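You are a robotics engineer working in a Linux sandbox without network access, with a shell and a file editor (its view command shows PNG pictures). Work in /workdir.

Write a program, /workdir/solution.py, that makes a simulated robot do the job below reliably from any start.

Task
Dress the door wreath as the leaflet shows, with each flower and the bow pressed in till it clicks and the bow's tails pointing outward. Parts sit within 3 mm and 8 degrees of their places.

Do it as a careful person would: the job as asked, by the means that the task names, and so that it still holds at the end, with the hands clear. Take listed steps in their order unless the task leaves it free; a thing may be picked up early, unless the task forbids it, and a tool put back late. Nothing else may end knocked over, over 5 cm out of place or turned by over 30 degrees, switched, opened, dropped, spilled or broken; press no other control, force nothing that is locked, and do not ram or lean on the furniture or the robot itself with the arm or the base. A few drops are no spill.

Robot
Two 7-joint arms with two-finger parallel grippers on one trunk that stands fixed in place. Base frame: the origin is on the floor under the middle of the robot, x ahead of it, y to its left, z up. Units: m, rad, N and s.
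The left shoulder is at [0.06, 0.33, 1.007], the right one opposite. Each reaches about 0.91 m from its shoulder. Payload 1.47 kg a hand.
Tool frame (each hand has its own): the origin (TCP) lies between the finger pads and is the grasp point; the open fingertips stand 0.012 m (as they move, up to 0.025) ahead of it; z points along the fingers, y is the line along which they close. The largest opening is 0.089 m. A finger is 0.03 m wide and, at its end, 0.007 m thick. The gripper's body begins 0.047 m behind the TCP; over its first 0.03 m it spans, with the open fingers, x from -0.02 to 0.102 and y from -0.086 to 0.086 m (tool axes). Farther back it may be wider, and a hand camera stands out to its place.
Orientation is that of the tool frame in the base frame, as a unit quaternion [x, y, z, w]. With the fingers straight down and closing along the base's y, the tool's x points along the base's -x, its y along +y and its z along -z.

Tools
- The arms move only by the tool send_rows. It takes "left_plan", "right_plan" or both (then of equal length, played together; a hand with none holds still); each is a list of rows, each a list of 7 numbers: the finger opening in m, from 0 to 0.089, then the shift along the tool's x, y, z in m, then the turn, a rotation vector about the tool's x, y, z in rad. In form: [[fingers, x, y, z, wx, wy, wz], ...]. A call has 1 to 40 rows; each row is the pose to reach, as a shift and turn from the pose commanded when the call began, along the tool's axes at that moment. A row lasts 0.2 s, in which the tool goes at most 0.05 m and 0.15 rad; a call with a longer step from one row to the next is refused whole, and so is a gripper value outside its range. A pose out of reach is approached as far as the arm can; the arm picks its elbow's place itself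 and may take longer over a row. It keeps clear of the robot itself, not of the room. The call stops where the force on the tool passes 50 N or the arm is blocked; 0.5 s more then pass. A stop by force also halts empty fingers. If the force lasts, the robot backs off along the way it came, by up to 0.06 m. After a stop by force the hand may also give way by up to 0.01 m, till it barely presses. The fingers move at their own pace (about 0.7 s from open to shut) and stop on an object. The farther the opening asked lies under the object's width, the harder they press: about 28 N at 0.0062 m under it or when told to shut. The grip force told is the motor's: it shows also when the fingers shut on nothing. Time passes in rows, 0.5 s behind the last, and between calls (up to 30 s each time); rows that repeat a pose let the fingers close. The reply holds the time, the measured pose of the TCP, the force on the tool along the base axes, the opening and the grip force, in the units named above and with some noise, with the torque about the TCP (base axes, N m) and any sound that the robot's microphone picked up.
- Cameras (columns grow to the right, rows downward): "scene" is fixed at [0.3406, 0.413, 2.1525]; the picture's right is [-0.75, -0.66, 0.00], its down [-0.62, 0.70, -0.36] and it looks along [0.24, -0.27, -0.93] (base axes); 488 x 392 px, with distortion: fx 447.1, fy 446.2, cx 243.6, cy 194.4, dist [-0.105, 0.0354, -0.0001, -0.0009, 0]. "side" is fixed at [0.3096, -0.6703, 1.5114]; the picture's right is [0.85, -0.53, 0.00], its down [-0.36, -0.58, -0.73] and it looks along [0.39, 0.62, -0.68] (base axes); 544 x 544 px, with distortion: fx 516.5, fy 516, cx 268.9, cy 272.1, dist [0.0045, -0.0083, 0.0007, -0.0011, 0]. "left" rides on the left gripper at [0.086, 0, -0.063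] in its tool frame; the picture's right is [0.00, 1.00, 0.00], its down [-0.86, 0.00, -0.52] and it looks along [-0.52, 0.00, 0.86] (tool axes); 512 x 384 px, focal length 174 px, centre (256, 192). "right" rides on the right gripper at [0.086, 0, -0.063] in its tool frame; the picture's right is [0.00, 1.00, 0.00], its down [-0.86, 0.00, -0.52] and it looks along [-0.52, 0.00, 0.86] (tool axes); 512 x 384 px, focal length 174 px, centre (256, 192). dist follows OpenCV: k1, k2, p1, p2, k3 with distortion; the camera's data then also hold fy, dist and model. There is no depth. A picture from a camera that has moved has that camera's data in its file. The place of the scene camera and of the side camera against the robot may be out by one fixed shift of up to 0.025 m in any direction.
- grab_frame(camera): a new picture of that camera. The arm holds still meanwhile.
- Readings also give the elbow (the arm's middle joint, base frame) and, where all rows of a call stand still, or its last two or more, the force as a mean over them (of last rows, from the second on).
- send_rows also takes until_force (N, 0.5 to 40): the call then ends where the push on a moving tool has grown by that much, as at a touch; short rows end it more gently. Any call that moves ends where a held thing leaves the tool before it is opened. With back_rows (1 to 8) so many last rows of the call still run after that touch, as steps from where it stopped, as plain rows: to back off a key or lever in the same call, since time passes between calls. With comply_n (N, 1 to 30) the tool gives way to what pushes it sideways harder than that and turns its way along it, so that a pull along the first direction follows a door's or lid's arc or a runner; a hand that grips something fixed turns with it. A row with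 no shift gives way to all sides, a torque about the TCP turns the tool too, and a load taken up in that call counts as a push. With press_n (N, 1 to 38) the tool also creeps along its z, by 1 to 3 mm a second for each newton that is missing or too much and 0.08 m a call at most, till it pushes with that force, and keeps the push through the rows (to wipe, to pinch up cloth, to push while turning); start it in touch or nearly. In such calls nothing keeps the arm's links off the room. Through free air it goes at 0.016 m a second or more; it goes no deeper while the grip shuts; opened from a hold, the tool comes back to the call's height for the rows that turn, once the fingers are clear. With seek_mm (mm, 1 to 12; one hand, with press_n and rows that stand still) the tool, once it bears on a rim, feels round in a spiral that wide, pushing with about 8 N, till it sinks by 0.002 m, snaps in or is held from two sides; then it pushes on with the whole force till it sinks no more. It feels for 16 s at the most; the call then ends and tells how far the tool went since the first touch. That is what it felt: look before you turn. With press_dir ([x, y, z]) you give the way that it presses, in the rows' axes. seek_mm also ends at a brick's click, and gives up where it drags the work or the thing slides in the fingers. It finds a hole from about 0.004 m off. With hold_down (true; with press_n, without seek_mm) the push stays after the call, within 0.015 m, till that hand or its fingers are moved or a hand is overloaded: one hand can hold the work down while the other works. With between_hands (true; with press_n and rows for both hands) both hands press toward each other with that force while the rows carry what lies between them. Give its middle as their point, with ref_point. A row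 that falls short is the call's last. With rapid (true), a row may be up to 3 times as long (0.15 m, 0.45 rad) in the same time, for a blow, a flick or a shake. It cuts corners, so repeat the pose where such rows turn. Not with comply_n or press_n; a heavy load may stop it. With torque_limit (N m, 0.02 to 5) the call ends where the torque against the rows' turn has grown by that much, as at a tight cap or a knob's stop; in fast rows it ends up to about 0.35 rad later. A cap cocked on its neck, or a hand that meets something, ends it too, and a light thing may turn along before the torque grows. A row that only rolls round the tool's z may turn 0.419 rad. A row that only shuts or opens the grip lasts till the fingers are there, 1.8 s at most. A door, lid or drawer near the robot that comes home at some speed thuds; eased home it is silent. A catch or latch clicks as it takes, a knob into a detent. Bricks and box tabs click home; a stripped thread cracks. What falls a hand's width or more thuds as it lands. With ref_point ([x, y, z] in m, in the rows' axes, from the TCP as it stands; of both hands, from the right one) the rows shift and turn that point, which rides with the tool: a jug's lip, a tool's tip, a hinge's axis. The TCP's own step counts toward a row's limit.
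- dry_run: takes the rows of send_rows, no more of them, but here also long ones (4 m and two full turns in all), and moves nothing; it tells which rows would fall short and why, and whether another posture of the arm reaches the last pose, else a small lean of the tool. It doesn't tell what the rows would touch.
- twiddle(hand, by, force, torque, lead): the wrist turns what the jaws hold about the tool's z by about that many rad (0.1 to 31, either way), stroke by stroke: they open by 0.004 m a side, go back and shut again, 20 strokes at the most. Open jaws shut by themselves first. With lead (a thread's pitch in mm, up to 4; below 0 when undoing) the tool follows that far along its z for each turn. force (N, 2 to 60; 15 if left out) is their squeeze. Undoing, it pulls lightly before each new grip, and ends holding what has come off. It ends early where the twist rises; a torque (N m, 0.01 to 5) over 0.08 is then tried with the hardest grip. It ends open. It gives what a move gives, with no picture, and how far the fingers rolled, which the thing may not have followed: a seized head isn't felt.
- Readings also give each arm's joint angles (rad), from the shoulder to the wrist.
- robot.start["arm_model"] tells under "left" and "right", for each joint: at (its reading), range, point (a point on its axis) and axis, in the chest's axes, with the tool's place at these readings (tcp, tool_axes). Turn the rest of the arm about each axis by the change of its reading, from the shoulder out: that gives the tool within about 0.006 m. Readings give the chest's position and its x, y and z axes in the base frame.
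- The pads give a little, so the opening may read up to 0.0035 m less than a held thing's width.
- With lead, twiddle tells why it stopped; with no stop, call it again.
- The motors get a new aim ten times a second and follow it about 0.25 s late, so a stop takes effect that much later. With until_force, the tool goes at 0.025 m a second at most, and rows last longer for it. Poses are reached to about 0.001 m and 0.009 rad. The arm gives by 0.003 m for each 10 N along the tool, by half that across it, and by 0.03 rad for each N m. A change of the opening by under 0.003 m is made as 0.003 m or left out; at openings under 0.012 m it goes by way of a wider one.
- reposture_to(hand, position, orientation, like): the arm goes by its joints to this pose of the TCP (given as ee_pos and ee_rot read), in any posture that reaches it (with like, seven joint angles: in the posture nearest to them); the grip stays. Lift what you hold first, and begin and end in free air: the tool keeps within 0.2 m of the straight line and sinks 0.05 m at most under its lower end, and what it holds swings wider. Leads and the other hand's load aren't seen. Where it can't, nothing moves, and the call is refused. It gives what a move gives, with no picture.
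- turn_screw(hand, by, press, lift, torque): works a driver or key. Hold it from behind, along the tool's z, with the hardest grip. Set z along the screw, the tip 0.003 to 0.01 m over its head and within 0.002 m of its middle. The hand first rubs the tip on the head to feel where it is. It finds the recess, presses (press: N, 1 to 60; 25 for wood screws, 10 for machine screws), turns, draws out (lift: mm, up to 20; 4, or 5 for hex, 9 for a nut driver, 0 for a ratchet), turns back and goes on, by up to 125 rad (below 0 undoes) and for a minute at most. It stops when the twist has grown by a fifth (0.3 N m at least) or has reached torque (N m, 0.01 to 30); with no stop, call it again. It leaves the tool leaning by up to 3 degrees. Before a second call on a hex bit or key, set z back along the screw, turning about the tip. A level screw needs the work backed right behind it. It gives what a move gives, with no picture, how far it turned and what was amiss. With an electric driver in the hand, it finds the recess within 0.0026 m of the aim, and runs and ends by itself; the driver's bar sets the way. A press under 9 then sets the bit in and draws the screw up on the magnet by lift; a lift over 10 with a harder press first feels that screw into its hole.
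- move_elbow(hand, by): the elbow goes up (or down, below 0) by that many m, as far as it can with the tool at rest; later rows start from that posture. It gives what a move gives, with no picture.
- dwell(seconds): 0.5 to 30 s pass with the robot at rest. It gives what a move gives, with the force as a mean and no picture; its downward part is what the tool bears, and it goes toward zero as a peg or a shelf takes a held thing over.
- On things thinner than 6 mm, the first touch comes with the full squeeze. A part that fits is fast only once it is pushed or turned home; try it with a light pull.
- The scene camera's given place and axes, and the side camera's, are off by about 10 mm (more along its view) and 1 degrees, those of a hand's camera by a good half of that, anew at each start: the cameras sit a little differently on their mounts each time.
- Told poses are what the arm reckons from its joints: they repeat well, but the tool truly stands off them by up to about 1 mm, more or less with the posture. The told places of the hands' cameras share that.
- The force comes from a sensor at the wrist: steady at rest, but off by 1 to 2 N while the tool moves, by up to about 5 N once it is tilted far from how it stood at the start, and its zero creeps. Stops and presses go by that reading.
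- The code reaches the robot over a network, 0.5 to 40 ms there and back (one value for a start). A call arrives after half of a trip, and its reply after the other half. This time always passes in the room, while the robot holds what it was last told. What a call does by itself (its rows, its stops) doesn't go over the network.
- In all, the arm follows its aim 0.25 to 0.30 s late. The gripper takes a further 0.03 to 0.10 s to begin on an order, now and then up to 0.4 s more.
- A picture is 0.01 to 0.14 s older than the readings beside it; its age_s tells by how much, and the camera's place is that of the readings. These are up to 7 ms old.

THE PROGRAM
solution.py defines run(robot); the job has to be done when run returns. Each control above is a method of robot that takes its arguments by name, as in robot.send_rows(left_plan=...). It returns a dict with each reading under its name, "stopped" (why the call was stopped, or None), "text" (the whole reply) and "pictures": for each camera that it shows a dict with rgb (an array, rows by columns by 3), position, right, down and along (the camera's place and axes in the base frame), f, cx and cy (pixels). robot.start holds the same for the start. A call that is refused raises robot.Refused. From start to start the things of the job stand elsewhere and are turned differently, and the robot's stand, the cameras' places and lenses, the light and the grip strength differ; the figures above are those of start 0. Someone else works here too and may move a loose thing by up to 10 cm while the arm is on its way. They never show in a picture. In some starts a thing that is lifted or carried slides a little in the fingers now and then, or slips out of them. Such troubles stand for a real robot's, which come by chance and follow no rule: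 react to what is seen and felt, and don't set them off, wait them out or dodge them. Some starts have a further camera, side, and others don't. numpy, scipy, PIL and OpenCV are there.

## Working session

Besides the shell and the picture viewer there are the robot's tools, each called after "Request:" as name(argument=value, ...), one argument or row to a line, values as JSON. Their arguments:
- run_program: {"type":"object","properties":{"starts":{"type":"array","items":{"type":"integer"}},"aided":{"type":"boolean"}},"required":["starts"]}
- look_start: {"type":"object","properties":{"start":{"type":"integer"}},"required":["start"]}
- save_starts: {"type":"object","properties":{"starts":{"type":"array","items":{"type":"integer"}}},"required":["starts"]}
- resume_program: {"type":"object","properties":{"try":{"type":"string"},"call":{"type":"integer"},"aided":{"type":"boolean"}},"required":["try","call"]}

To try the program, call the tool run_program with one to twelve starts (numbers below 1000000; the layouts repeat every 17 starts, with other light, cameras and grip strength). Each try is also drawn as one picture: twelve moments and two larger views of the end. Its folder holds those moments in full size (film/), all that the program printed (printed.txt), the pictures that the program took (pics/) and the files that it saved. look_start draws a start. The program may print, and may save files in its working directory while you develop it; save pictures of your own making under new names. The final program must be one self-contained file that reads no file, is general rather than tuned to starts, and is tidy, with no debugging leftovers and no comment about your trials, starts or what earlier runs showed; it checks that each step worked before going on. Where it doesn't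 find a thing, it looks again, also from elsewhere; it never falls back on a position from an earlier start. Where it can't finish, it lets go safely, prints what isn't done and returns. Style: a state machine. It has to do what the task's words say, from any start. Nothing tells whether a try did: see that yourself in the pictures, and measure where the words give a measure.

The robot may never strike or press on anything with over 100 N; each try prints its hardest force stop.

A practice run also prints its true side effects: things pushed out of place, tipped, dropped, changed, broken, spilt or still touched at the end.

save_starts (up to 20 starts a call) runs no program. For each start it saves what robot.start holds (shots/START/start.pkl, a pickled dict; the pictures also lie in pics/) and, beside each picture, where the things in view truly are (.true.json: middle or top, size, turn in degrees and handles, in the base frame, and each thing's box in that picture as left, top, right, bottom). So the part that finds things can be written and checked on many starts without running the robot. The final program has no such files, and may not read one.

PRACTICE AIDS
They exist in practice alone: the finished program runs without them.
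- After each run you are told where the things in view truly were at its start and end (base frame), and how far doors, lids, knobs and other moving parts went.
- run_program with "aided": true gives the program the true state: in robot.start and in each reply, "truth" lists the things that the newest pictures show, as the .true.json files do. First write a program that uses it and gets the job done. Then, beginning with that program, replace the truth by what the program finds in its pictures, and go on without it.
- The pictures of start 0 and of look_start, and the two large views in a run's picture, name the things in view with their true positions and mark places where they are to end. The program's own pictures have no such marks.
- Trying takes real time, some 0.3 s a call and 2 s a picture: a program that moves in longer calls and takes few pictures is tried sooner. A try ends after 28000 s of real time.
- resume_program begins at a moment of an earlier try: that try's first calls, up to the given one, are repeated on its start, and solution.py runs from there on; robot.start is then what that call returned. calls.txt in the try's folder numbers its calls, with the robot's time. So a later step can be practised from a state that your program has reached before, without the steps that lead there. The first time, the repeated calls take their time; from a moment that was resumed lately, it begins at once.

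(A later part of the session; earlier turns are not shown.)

View /workdir/v/a.png

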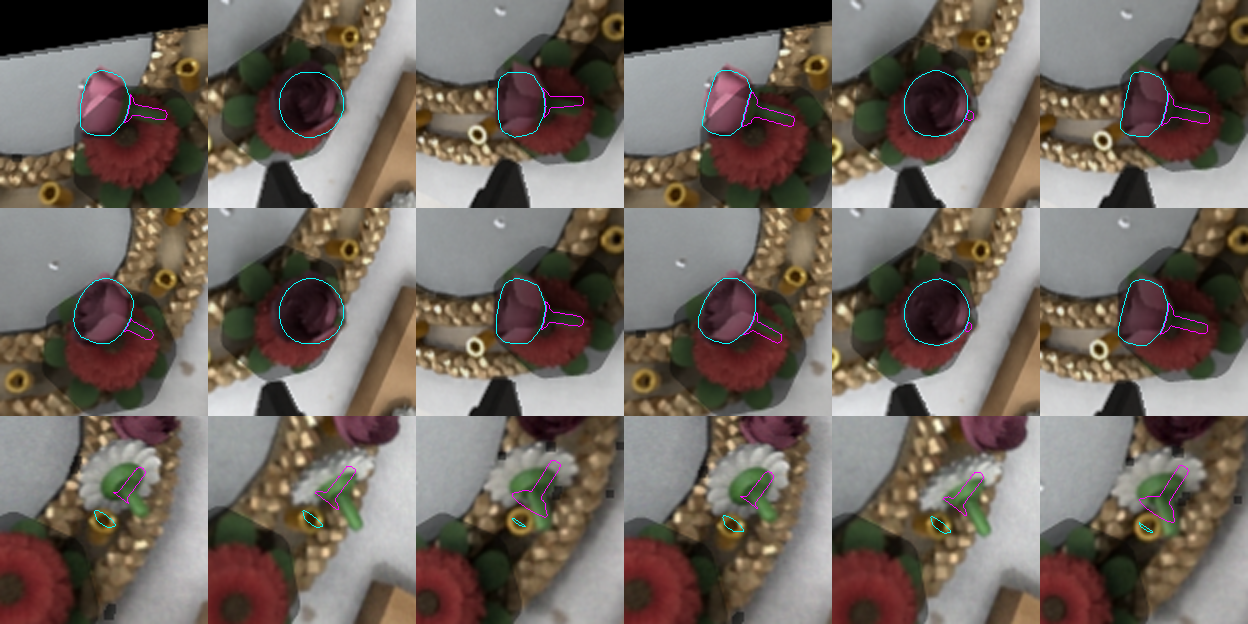

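```bash
cd /workdir && wc -l sol/*.py && cat sol/80_job.py
```

```text
   22 sol/00_head.py
   72 sol/10_geometry.py
  242 sol/20_arm.py
  112 sol/30_view.py
  125 sol/40_wreath.py
  101 sol/50_parts.py
  234 sol/60_fit.py
  229 sol/70_plan.py
  535 sol/80_job.py
 1672 total


# ---------------------------------------------------------------------------- the job

# Places to look over the table from, as (x, y on the arm's side, z, twist and pitch in degrees).
SURVEYS = [
    [(0.50, 0.52, 1.0, 0, 40), (0.50, 0.28, 1.0, 0, 40), (0.50, 0.04, 1.0, 0, 40)],
    [(0.66, 0.60, 0.96, 0, 32), (0.68, 0.40, 0.96, 0, 32), (0.68, 0.20, 0.96, 0, 32), (0.52, 0.08, 0.96, 0, 25)],
    [(0.50, 0.58, 0.94, 30, 20), (0.50, 0.40, 0.94, 0, 15), (0.50, 0.22, 0.94, 0, 15), (0.66, 0.06, 0.94, -40, 30)],
]
# Calibration pictures are taken in unlike postures of the arm, so that each joint's error shows.
# With each posture go places: twist and pitch in degrees, distance, and how far short they aim.
CALIBRATION = [
    ((-2.0, -0.6, 2.3, 1.8, 0.7, 0.7, -0.4), [(65, 30, 0.2, 0.03), (-40, 0, 0.2, 0.05), (0, 42, 0.2, 0.03)]),
    ((2.6, -0.7, -2.0, 1.8, -0.9, 0.9, 0.5), [(40, 0, 0.2, 0.05), (-65, 30, 0.2, 0.03), (0, 25, 0.17, 0.06)]),
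    ((-0.2, 0.6, 0.8, 1.8, -0.7, 0.8, 0.4), [(65, 30, 0.2, 0.03), (40, 0, 0.2, 0.05), (-65, 30, 0.2, 0.03)]),
]
SIGHTS = rad([70, 82, 60, 70])      # the bearings along which a held part is looked at, try by try
MOST_STATES = 70            # to go through for one part
GOOD_MATCH = 0.45
# Where to try a part round the measured place of its socket.
TAPS = [radius * heading(k * 2 * np.pi / count) for radius, count in ((0.0014, 6), (0.0028, 12)) for k in range(count)]


class State(Enum):
    PREPARE = auto()        # find the wreath and calibrate both hand cameras on it
    NEXT = auto()           # take the leaflet's next line
    SEARCH = auto()         # find a part of that kind
    INSPECT = auto()        # see from close by how it lies
    PICK = auto()
    MEASURE = auto()        # see with the other hand how it sits in the fingers
    STAGE = auto()          # lay it down in the wreath's middle, to take it in a better way
    INSERT = auto()
    CHECK = auto()          # see that it stands in its socket
    ALIGN = auto()          # turn the bow's tails outward
    PRESS = auto()
    TICK = auto()           # tick the line off
    REVIEW = auto()         # look over the finished wreath
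    RECOVER = auto()
    FINISH = auto()
    END = auto()


@dataclass
class Step:
    """A line of the leaflet, and how far the work on it has come."""
    kind: Kind
    socket: int
    spot: np.ndarray = None         # the rough place of its head
    part: np.ndarray = None         # its pose where it rests
    views: list = None              # the pictures that show it there
    held: np.ndarray = None         # its pose in the tool frame
    portrait: View = None           # the holder's picture of it when that pose was measured
    failed: list = field(default_factory=list)      # grasps that did not work
    states: int = 0
    troubles: int = 0
    searches: int = 0
    doubts: int = 0                 # close looks in a row that did not show it
    stagings: int = 0
    measurings: int = 0             # since it was picked
    taps: int = 0
    alignings: int = 0
    pressings: int = 0
    clicks: int = None              # how many had been heard before it went in


class Job:
    def __init__(self, robot):
        self.link = Link(robot)
        self.arms = [Arm(self.link, "left"), Arm(self.link, "right")]
        self.wreaths = {}
        self.placed, self.shortfalls = [], []
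        self.step = Step(*LEAFLET[0])
        self.overviews, self.visited = [], []

    def run(self):
        state = State.PREPARE
        while state is not State.END:
            self.step.states += 1
            if self.step.states > MOST_STATES:
                state = State.FINISH
            try:
                state = getattr(self, state.name.lower())()
            except Trouble as trouble:
                print(f"{self.step.kind.name}, {state.name.lower()}: {trouble}")
                self.step.troubles += 1
                state = State.RECOVER

    # ------------------------------------------------------------------------ helpers

    @property
    def wreath(self):
        return self.wreaths[self.arm]

    def other(self, arm):
        return self.arms[1 - self.arms.index(arm)]

    def take(self, arm):
        """Work with this arm, with the other one out of its way."""
        self.other(arm).park()
        self.arm = arm

    def taker(self, spot):
        """The arm that is best placed to take a part from this spot to the step's socket."""
        top = self.wreath.top(self.step.socket)
        return min(self.arms, key=lambda arm: apart(spot, arm.shoulder) + 0.3 * apart(top, arm.shoulder))

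    def survey(self, arm, places):
        self.take(arm)
        views = []
        for x, y, z, twist, pitch in places:
            arm.travel(arm.within_reach(pose([x, y * arm.sign, z], attitude(rad(twist) * arm.sign, rad(pitch)))), within=0.02)
            views.append(arm.look())
        return views

    def spots(self, views):
        """Loose parts of the wanted kind in these pictures."""
        kind = self.step.kind
        found = [(spot, clear) for view in views for spot, clear in spot_parts(view, kind, self.wreath.table)
                 if abs(spot[1] - self.wreath.centre[1]) < TABLE_HALF_LENGTH]
        taken = [(self.wreath.top(socket), other.radius + 0.008) for other, socket in self.placed
                 if other is not COLLAR or kind is COLLAR]
        brass = [(top, 0.015) for top in self.wreath.top(np.arange(SOCKETS))]       # is a little like a daisy's core
        return [(spot, clear) for spot, clear in found
                if all(apart(spot, top) > reach for top, reach in taken + brass * (kind is DAISY and bool(clear < 0.4)))]

    def close_up(self, target, back, side):
        arm, azimuth = self.arm, self.arm.azimuth(target)
        pitch = rad(np.interp(apart(target, arm.shoulder), [0.7, 0.85], [20, 42]))
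        aim = target - back * heading(azimuth) + side * heading(azimuth + np.pi / 2)
        arm.travel(arm.viewpoint(aim, 0.15, attitude(azimuth, pitch), self.wreath.table + 0.11), within=0.01)
        return arm.look()

    def round_socket(self):
        return Relief(self.wreath.top(self.step.socket), self.wreath, self.placed)

    def placings(self):
        step = self.step
        return plan_placings(self.arm, step.kind, step.held, self.arm.gap + 0.002, self.wreath, step.socket, self.round_socket())

    def can_place(self):
        """Whether the held part can go to its socket without being laid down and taken anew."""
        placings = self.placings()
        return bool(placings) and (placings[0].cost < DETOUR or self.step.stagings > 0)

    def clicked(self):
        return self.step.clicks is not None and self.link.clicks > self.step.clicks

    def beside(self):
        return [(kind, self.wreath.seated(kind, socket)) for kind, socket in self.placed]

    def stands_in_socket(self, views):
        """Whether these pictures show the step's part upright in its socket; if so, note its pose."""
        step = self.step
        seated = carry(self.wreath.seated(step.kind, step.socket), step.kind.head)
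        fit = fit_resting(views, step.kind, seated, self.beside(), tilting=False)
        head = carry(fit.part, step.kind.head)
        proud = head[2] - seated[2]
        if fit.overlaps().min() < GOOD_MATCH or not -0.005 < proud < 0.55 * step.kind.seat:
            return False
        if apart(fit.part[:3, 3], self.wreath.top(step.socket)) > 0.005:
            return False
        step.part, step.spot = fit.part, head
        return True

    def once_in_socket(self):
        """What is next for a part that stands in its socket."""
        step = self.step
        if step.kind is BOW and step.alignings < 4:
            if abs(self.tails_error()) > rad(6 if step.pressings or step.alignings > 1 else 3):
                return State.ALIGN
        if step.kind is COLLAR or self.clicked() or step.pressings > 2:
            return State.TICK
        return State.PRESS

    def tails_error(self):
        return wrapped(self.wreath.outward(self.step.socket) - bearing(self.step.part[:3, 0]))

    def sight(self, placing):
        """Find the step's socket with the hand turned as it will be, and follow any move of the wreath."""
        arm, socket = self.arm, self.step.socket
        lifted = moved(placing.tool, 0.045 * UP)
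        empty = np.setdiff1d(np.arange(SOCKETS), [filled for kind, filled in self.placed if kind is not COLLAR])
        for aside, play in ((0, 0), (rad(12), 0.003), (rad(-12), 0.006)):
            slant = np.clip(attitude_angles(lifted[:3, :3])[1], rad(-5), rad(20)) + aside
            line = lifted[:3, :3] @ [-np.sin(slant), 0, np.cos(slant)]
            span = self.wreath.top(socket) - carry(lifted, CAMERA_MOUNT[:3, 3])
            arm.travel(arm.within_reach(moved(lifted, span - line * span[2] / line[2]), 0.004), within=0.01)
            view = arm.look()
            top = sight_socket(view, align_sockets(view, self.wreath, empty, play, 0.2, 0).top(socket), 0.004)
            if top is not None:
                break
        else:
            raise Trouble("its socket is not to be seen")
        spin = wrapped(bearing(top - self.wreath.centre) - self.wreath.outward(socket))
        shift = top - replace(self.wreath, angle=self.wreath.angle + spin).top(socket)
        for wreath in self.wreaths.values():
            wreath.centre, wreath.angle = wreath.centre + shift, wreath.angle + spin

    def rise(self, height=APPROACH):
        self.arm.move(self.arm.within_reach(moved(self.arm.pose, height * UP), 0.0005), step=0.012, within=np.inf)

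    def let_go(self):
        self.arm.set_gap(self.arm.gap + 0.002 + RELEASE)
        self.step.held = None
        self.rise()

    def seize(self, grasps):
        """Take the part by the first of these grasps that the arm can do."""
        arm, step = self.arm, self.step
        if not grasps:
            step.failed, step.spot = [], None
            raise Trouble("there is no room to take it")
        grasp = next((grasp for grasp in grasps[:4] if arm.get_to(grasp.above(), grasp.tool)), None)
        step.failed.append(grasp or grasps[0])
        if grasp is None:
            raise Trouble("the arm cannot get to it")
        arm.set_gap(grasp.opening)
        if Window(arm.look(), step.kind, carry(step.part, step.kind.head)).overlap(step.part) < 0.3:
            raise Trouble("it is no longer where it was seen")
        arm.move(grasp.above(), within=0.001)
        if arm.feel(grasp.tool):
            if arm.miss(grasp.tool) > 0.0035:
                raise Trouble("the fingers met something on the way down")
            arm.move(moved(arm.pose, 0.001 * UP))
        if not arm.grip(grasp.hold):
            arm.set_gap(grasp.opening)
            raise Trouble("the fingers did not get hold of it")
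        step.held, step.measurings, step.failed = np.linalg.inv(arm.pose) @ step.part, 0, []

    def lower(self, mouth, depth):
        """Try the held part in its socket from this pose; tell whether it went in, else lift it off."""
        arm = self.arm
        arm.move(moved(mouth, 0.004 * UP), step=0.01, within=0.0005)
        free = np.array(arm.read("contact_force"))
        for _ in range(4):
            touched = mouth[2, 3] - arm.pose[2, 3] < 0.003 and arm.feel(moved(mouth, -0.0035 * UP), 3.0, 0.0004)
            touched = touched or arm.feel(moved(mouth, -depth * UP), 3.1, 0.0008)
            sunk = mouth[2, 3] - arm.pose[2, 3]
            if not touched:
                return True
            push = (arm.read("contact_force") - free) * [1, 1, 0]
            if sunk < 0 or np.linalg.norm(push) < 0.6:
                break
            mouth = moved(mouth, 0.0006 * unit(push))       # it binds: give way
        if sunk > 0.0055 and not self.has_slid(0.6):
            return True
        arm.move(moved(arm.pose, (sunk + 0.004) * UP), step=0.003)
        return False

    def has_slid(self, least_likeness):
        step = self.step
        return likeness(step.kind, step.held, step.portrait, self.arm.look()) < least_likeness

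    def lay_down(self):
        """Lay the held part in the wreath's middle, turned so that it can be taken well."""
        arm, step = self.arm, self.step
        spot = self.wreath.centre - 0.02 * heading(arm.azimuth(self.wreath.centre))
        spot[2] = self.wreath.table + PLATE_HEIGHT
        relief = Relief(spot, self.wreath, self.placed)

        def whole_cost(setdown):
            cost, _, resting = setdown
            again = best_grasps(self.taker(spot), step.kind, resting, relief, self.wreath, step.socket, self.round_socket())
            return cost + (again[0][0] if again else 3 * DETOUR)

        for _, tool, resting in sorted(plan_setdowns(arm, step.kind, step.held, arm.gap, spot, relief), key=whole_cost)[:4]:
            if arm.get_to(moved(tool, 0.02 * UP), tool):
                arm.feel(moved(tool, -0.002 * UP), step=0.001)
                self.let_go()
                step.spot = carry(resting, step.kind.head)
                return
        raise Trouble("there is no way to lay it down")

    # ------------------------------------------------------------------------ states

    def prepare(self):
        for arm in self.arms:
            if arm in self.wreaths:
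                continue
            views = self.survey(arm, SURVEYS[self.step.troubles % len(SURVEYS)])
            rough = next(filter(None, map(find_wreath, reversed(views))), None)
            if rough is None:
                raise Trouble("the wreath is not to be seen")
            azimuth, shots = arm.azimuth(rough.centre), []
            high = arm.viewpoint(rough.centre, 0.24, attitude(azimuth, rad(20)), NOMINAL_TABLE + 0.17)
            for posture, places in CALIBRATION:
                arm.travel(high, within=0.02)
                arm.reposture(high, np.array(posture))
                shots.append(arm.look())
                for twist, pitch, distance, short in places:
                    aim, rotation = rough.centre - short * heading(azimuth), attitude(azimuth + rad(twist), rad(pitch))
                    arm.travel(arm.viewpoint(aim, distance, rotation, NOMINAL_TABLE + 0.1), within=0.02)
                    shots.append(arm.look())
            arm.told_offset = np.median([shot.told_offset for shot in shots], axis=0)
            wreath = calibrate(arm, shots, rough)
            if wreath is None:
                raise Trouble("the sockets are not clear in the pictures")
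            self.wreaths[arm] = wreath
            self.overviews += views
        return State.NEXT

    def next(self):
        left = [line for line in LEAFLET if line not in self.placed]
        if not left:
            return State.REVIEW
        self.step = Step(*left[0])
        return State.SEARCH

    def search(self):
        step = self.step
        side = np.sign(np.sin(self.wreath.outward(step.socket) + 0.1))

        def far_side(spot):
            return (spot[1] - self.wreath.centre[1]) * side < -0.1

        while True:
            spots = [(spot, clear - far_side(spot)) for spot, clear in self.spots(self.overviews)
                     if all(kind is not step.kind or apart(spot, place) > 0.03 for kind, place in self.visited)]
            if spots:
                step.spot, merit = max(spots, key=lambda entry: entry[1])
                if not far_side(step.spot) or step.searches:
                    self.visited.append((step.kind, step.spot))
                    return State.INSPECT
            if step.searches > 2 * len(SURVEYS):
                return State.FINISH
            places = SURVEYS[step.searches % len(SURVEYS)]
            step.searches += 1
            self.overviews = [view for arm in sorted(self.arms, key=lambda arm: arm.sign * side) for view in self.survey(arm, places)]
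            self.visited = []

    def inspect(self):
        step = self.step
        self.take(self.taker(step.spot))
        self.arm.set_gap(OPEN)
        views = [self.close_up(step.spot, 0.07, 0)]
        near = [(clear - 5 * apart(spot, step.spot), spot) for spot, clear in self.spots(views) if apart(spot, step.spot) < 0.14]
        if near:
            step.spot = max(near, key=lambda entry: entry[0])[1]
        views += [self.close_up(step.spot, 0, side) for side in (0.07, -0.07)]
        if apart(step.spot, self.wreath.top(step.socket)) < 0.02 and self.stands_in_socket(views):
            return self.once_in_socket()
        fit = fit_resting(views, step.kind, step.spot, self.beside())
        lowest = carry(fit.part, step.kind.points)[:, 2].min() - self.wreath.table
        if fit.overlaps().min() < GOOD_MATCH + 0.07 * (step.kind is DAISY) or not -0.008 < lowest < 0.06:
            step.doubts += 1
            near = [spot for spot, _ in self.spots(views[-1:]) if 0.015 < apart(spot, step.spot) < 0.14]
            step.spot = min(near, key=lambda spot: apart(spot, step.spot)) if near and step.doubts % 3 else None
            raise Trouble("the close pictures do not show it")
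        step.part, step.spot, step.views, step.doubts = fit.part, carry(fit.part, step.kind.head), views, 0
        self.visited.append((step.kind, step.spot))
        return State.PICK

    def pick(self):
        step = self.step
        for others in (KINDS, ()):          # if need be, the fingers edge a loose neighbour aside
            relief = Relief(step.spot, self.wreath, self.placed)
            relief.add_seen(step.views, step.kind, step.part, others)
            ranked = best_grasps(self.arm, step.kind, step.part, relief, self.wreath, step.socket, self.round_socket(), step.failed)
            if ranked:
                break
        self.seize([grasp for _, grasp in ranked])
        self.rise()
        return State.MEASURE if self.can_place() else State.STAGE

    def measure(self):
        arm, watcher, step = self.arm, self.other(self.arm), self.step
        if step.measurings == len(SIGHTS):
            return State.STAGE
        x, y, _ = self.wreath.centre        # a collar is held clear of the others, a flower well over the table
        short, aside = (0.12, 0.06) if step.kind is COLLAR else (0.04, 0.02)
        station = np.array([x - short, arm.sign * (aside + max(0.03, arm.sign * y)), self.wreath.table + 0.146])
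        sight, dip, least_match = SIGHTS[step.measurings] * arm.sign, rad(22), GOOD_MATCH - 0.06 * step.measurings
        step.measurings += 1
        eye = station - 0.15 * (np.cos(dip) * heading(sight) - np.sin(dip) * UP)
        rotation = attitude(sight, rad(61))
        raised = dip * (step.kind is not COLLAR)
        shots = []
        for turned in (attitude(sight, np.clip(stem_pitch(step.held) - raised, -rad(20), rad(20))),
                       attitude(sight - arm.sign * np.pi / 2, rad(15), -arm.sign * raised)):
            arm.travel(pose(station - turned @ carry(step.held, step.kind.head), turned))
            if not shots:
                watcher.set_gap(0)
                watcher.travel(pose(eye - rotation @ CAMERA_MOUNT[:3, 3], rotation), within=0.01)
                step.portrait = arm.look()
                shots.append((step.portrait, step.portrait.tool))
            shots.append((watcher.look(), moved(arm.pose, self.wreaths[watcher].centre - self.wreath.centre)))
        held, overlaps = fit_held(step.kind, step.held, arm.gap, shots, self.beside())
        watcher.park()
        if np.median(overlaps) > least_match:
            step.held = held
        if overlaps[1:].min() < least_match:
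            raise Trouble("it is not clear how it sits in the fingers")
        return State.INSERT if self.can_place() else State.STAGE

    def stage(self):
        self.step.stagings += 1
        self.lay_down()
        return State.INSPECT

    def insert(self):
        arm, step = self.arm, self.step
        for placing in self.placings()[:1]:
            self.sight(placing)
        for placing in self.placings()[:4]:
            mouth = placing.tool
            if arm.get_to(moved(mouth, 0.025 * UP), moved(mouth, -placing.depth * UP)):
                break
        else:
            raise Trouble("there is no way to its socket")
        arm.move(moved(mouth, 0.01 * UP), step=0.01)
        before, step.portrait = step.portrait, arm.look()
        if likeness(step.kind, step.held, before, step.portrait) < 0.35 and step.measurings == 1:
            raise Trouble("it has slid in the fingers on the way")
        step.clicks, offset = self.link.clicks, np.zeros(3)
        for _ in range(7):
            if self.lower(moved(mouth, offset), placing.depth):
                self.let_go()
                step.spot = carry(self.wreath.seated(step.kind, step.socket), step.kind.head)
                return State.CHECK
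            if self.has_slid(0.75):
                raise Trouble("it has slid in the fingers at the socket")
            offset = TAPS[step.taps % len(TAPS)]
            step.taps += 1
        raise Trouble("it did not go into its socket")

    def check(self):
        self.arm.set_gap(OPEN)
        if self.stands_in_socket([self.close_up(self.step.spot, 0.02, side) for side in (0.05, -0.05)]):
            return self.once_in_socket()
        if self.clicked():
            return State.TICK
        raise Trouble("it does not stand in its socket")

    def align(self):
        arm, step = self.arm, self.step
        relief, stem = self.round_socket(), pose(step.part[:3, 3])
        step.alignings += 1
        turns = np.array([stem @ pose(rotation=turn(UP * angle)) @ np.linalg.inv(stem)
                          for angle in np.linspace(0, self.tails_error(), 13)])

        def cost(grasp):
            tools = turns @ grasp.tool
            positions, rotations = tools[:, :3, 3], tools[:, :3, :3]
            points = hand_points(grasp.hold.width, grasp.hold.width + RELEASE)
            blocked = relief.clearance(positions, rotations, points).min() < 0.001
            return np.inf if blocked else grasp.cost + reach_cost(arm, positions, rotations, APPROACH).max()

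        ranked = sorted(((cost(grasp), grasp) for grasp in plan_grasps(arm, BOW, step.part, relief, step.failed)), key=lambda entry: entry[0])
        self.seize([grasp for cost, grasp in ranked if np.isfinite(cost)])
        arm.move(*(turns @ arm.pose))
        self.let_go()
        return State.CHECK

    def press(self):
        arm, step = self.arm, self.step
        top = carry(self.wreath.seated(step.kind, step.socket), step.kind.height * UP)
        top[:2] = step.part[:2, 3]
        hover = UP * max(0.008, step.part[2, 3] + step.kind.height + 0.006 - top[2])
        twist = self.wreath.angle if step.kind is BOW else arm.azimuth(top)      # between the bow's loops
        for pitch in rad(np.arange(0, 56, 5)):
            rotation = attitude(twist, pitch)
            lowest = rotation @ [-0.011 * (pitch > 0), 0, fingertip(0) - 0.004] - 0.004 * UP
            touch = pose(top - lowest, rotation)
            if arm.slack(touch[:3, 3] - 0.015 * UP, rotation[:, 2]) > 0.008:
                break
        arm.set_gap(0)
        if not arm.get_to(moved(touch, hover), moved(touch, -0.01 * UP)):
            raise Trouble("there is no way to press it")
        if step.clicks is None:
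            step.clicks = self.link.clicks
        step.pressings += 1
        for force in (17, 20, 24) if step.kind is BOW else (8, 11, 14):
            touched = arm.feel(moved(touch, -0.018 * UP), force, 0.001)
            arm.move(moved(touch, 0.006 * UP), step=0.01)
            if self.clicked() or not touched:
                break
        if not self.clicked():
            raise Trouble("it did not click")
        return State.CHECK if step.kind is BOW else State.TICK

    def tick(self):
        step = self.step
        self.placed.append((step.kind, step.socket))
        if step.kind is not COLLAR and not self.clicked():
            self.shortfalls.append(f"the {step.kind.name} on socket {step.socket} has not clicked")
        if step.kind is BOW and abs(self.tails_error()) > rad(8):
            self.shortfalls.append("the bow's tails do not point outward")
        return State.NEXT

    def review(self):
        self.arm.set_gap(OPEN)
        view = self.close_up(self.wreath.centre + 0.08 * UP, 0.02, 0)
        for kind, socket in self.placed:
            if kind is not COLLAR:
                head = carry(self.wreath.seated(kind, socket), kind.head)
                if not any(apart(spot, head) < 0.015 for spot, _ in spot_parts(view, kind, head[2] - 0.026)):
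                    self.shortfalls.append(f"the {kind.name} on socket {socket} does not show in the last look")
        return State.FINISH

    def recover(self):
        if len(self.wreaths) < len(self.arms):
            return State.PREPARE
        step = self.step
        if (step.kind, step.socket) in self.placed:
            return State.FINISH
        if step.held is not None and not self.arm.holds():
            step.spot = carry(self.arm.pose @ step.held, step.kind.head)
            step.spot[2], step.held = self.wreath.table + 0.025, None
        self.other(self.arm).park()
        self.rise()
        if step.held is not None:
            return State.MEASURE if self.can_place() else State.STAGE
        if self.clicked():          # it is fast now, and pulling at it would lift the wreath
            return State.CHECK if step.kind is BOW else State.TICK
        return State.SEARCH if step.spot is None else State.INSPECT

    def finish(self):
        tasks = [self.other(self.arm).park, self.arm.park]
        if self.step.held is not None and self.arm.holds():
            tasks.insert(1, self.lay_down)
        for task in tasks:
            try:
                task()
            except Trouble as trouble:
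                print(f"While withdrawing: {trouble}")
        self.shortfalls += [f"socket {socket} lacks its {kind.name}"
                            for kind, socket in LEAFLET if (kind, socket) not in self.placed]
        print("Not done: " + "; ".join(self.shortfalls) if self.shortfalls else "The wreath is dressed.")
        return State.END


def run(robot):
    Job(robot).run()
```

```bash
cd /workdir && cat mk.sh && cat dev/tail_log.py
```

```text
#!/bin/sh
# usage: mk.sh [extra python]  -> solution.py with dev logging
cat sol/*.py dev/tail_log.py > solution.py; echo "$1" >> solution.py; python -m pyflakes solution.py 2>/dev/null; python -c "import solution"


# ---- dev logging
import pickle, time, traceback
np.set_printoptions(precision=4, suppress=True, linewidth=200)
LOG=[]; CUR={'state':'','job':None,'truth':[]}
def _t():
    return f"[{CUR['job'].link.reading['time_s']:.0f}]"
def _ang(T): return np.degrees(attitude_angles(T[:3,:3])).round().astype(int)
def _truth(kind,near):
    T=[t for t in CUR['truth'] or [] if all(w in t['name'] for w in kind.name.split())]
    return min(T,key=lambda t:np.linalg.norm(np.array(t['centre'])-near)) if T else None
def _cmp(kind,part):
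    c=carry(part,[0.013*(kind is BOW),0,kind.height/2]); t=_truth(kind,c)
    s=f"at {c.round(3)} tilt {np.degrees(tilt(part)):.0f}"
    if t and np.linalg.norm(c-t['centre'])<0.05:
        s+=f" | err {((c-t['centre'])*1000).round(1)} true tilt {t['tilt']}"
        if kind is BOW: s+=f" yawerr {np.degrees(wrapped(bearing(part[:3,0])-rad(t['yaw']-90))):.1f}"
    return s
def _look(self):
    r=self.link.robot.grab_frame(camera=self.side); pic=r['pictures'][self.side]; CUR['truth']=r.get('truth')
    v=View(pic,self); v.n=len(LOG); v.truth=r.get('truth'); p=dict(pic); p['rgb']=cv2.imencode('.png',pic['rgb'])[1] if KEEP else None
    j=CUR['job']
    LOG.append(dict(tag=CUR['state'],side=self.side,pic=p,tool=self.pose,joints=self.joints,ee=np.array(self.read('ee_pos')),gap=self.gap,truth=r.get('truth'),kind=j.step.kind.name,socket=j.step.socket,time=self.link.reading['time_s']))
    return v
Arm.look=_look
FITS=[]
_fr=fit_resting
def fit_resting(views,kind,guess,beside,tilting=True):
    f=_fr(views,kind,guess,beside,tilting); CUR['truth']=views[-1].truth; q=f.overlaps().min()
    FITS.append(dict(what='rest',views=[v.n for v in views],kind=kind.name,guess=guess,part=f.part,q=q,state=CUR['state'],beside=[(k.name,p) for k,p in beside],tilting=tilting))
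    print(f"   fit #{views[0].n} q{q:.2f}",_cmp(kind,f.part)); return f
_fh=fit_held
def fit_held(kind,expected,gap,shots,beside):
    P,q=_fh(kind,expected,gap,shots,beside); own=shots[0][0]; CUR['truth']=own.truth or shots[1][0].truth
    FITS.append(dict(what='held',own=own.n,others=[(v.n,T) for v,T in shots[1:]],kind=kind.name,expected=expected,part=P,q=q.min(),gap=gap,beside=[(k.name,p) for k,p in beside]))
    print(f"   held #{own.n} q{[round(float(x),2) for x in q]} foot moved {((P-expected)[:3,3]*1000).round(1)} turned {np.degrees(swing(expected[:3,2],P[:3,2])).round()}",_cmp(kind,own.tool@P)); return P,q
_lk=likeness
def likeness(*a):
    r=_lk(*a); print(f"   like {r:.2f}"); return r
_feel=Arm.feel
def _f(self,goal,force=2.0,step=0.004):
    F0=np.array(self.read('contact_force')); r=_feel(self,goal,force,step)
    print(f"   feel {force} {r} {_ang(goal)} left {((self.pose-goal)[:3,3]*1000).round(1)} dF {(self.read('contact_force')-F0).round(1)}", (self.link.reading['stopped'] or '')[:150] if VERBOSE else ''); return r
Arm.feel=_f
_grip=Arm.grip
def _g(self,hold):
    r=_grip(self,hold); print(f"   grip {r} w{hold.width} asked {self.asked_gap:.4f} gap {self.gap} f {self.grip_force}"); return r
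Arm.grip=_g
_rep=Arm.reposture
def _r(self,goal,*a):
    J=np.round(self.read('joint angles'),1); r=_rep(self,goal,*a)
    if not r or np.allclose(a[0],EASY_POSTURES[0]): print('   reposture',self.side,r,goal[:3,3].round(2),_ang(goal),J)
    return r
_unw=Arm.unwind
def _u(self):
    J=self.joints.round(1); _unw(self); print('   unwind',self.side,J,self.joints.round(1))
Arm.unwind=_u
Arm.reposture=_r
_send=Link.send
def _s(self,**o):
    r=_send(self,**o)
    for l in r['text'].split('\n'):
        if 'heard' in l: print('   ',_t(),l[:100])
    if r['stopped'] and 'until_force' not in o: print('   STOP',_t(),r['stopped'][:200])
    return r
Link.send=_s
_sight=Job.sight
def _si(self,placing):
    b=self.wreath.top(self.step.socket); _sight(self,placing); r=self.wreath.top(self.step.socket); print('   socket',r.round(4),'moved',((r-b)*1000).round(1),self.wreath.centre.round(4),round(self.wreath.angle,3))
Job.sight=_si
def _wrap(name):
    f=getattr(Job,name)
    def g(self):
        CUR['state']=name
        if name=='search': print(_t(),'==',self.step.kind.name,self.step.socket)
        elif name not in ('next','tick'): print(' ',_t(),name,self.arm.side[0])
        if name=='next' and len(self.placed)>=LIMIT: return State.FINISH
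        return f(self)
    setattr(Job,name,g)
for _st in State:
    if _st is not State.END: _wrap(_st.name.lower())
KEEP=True; VERBOSE=True; LIMIT=99
def run(robot):
    j=CUR['job']=Job(robot); t0=time.time()
    try: j.run()
    except Exception: traceback.print_exc(); print(traceback.format_exc())
    print('.'+' '*1000)
    print('real',round(time.time()-t0),'pictures',len(LOG))
    pickle.dump(dict(model={a.side:a.model for a in j.arms},jerr={a.side:a.joint_errors for a in j.arms},log=LOG,fits=FITS,cal={a.side:(a.mount,a.told_offset,j.wreaths[a].centre,j.wreaths[a].angle,j.wreaths[a].radius) for a in j.arms if a in j.wreaths}),open('log.pkl','wb'))
```

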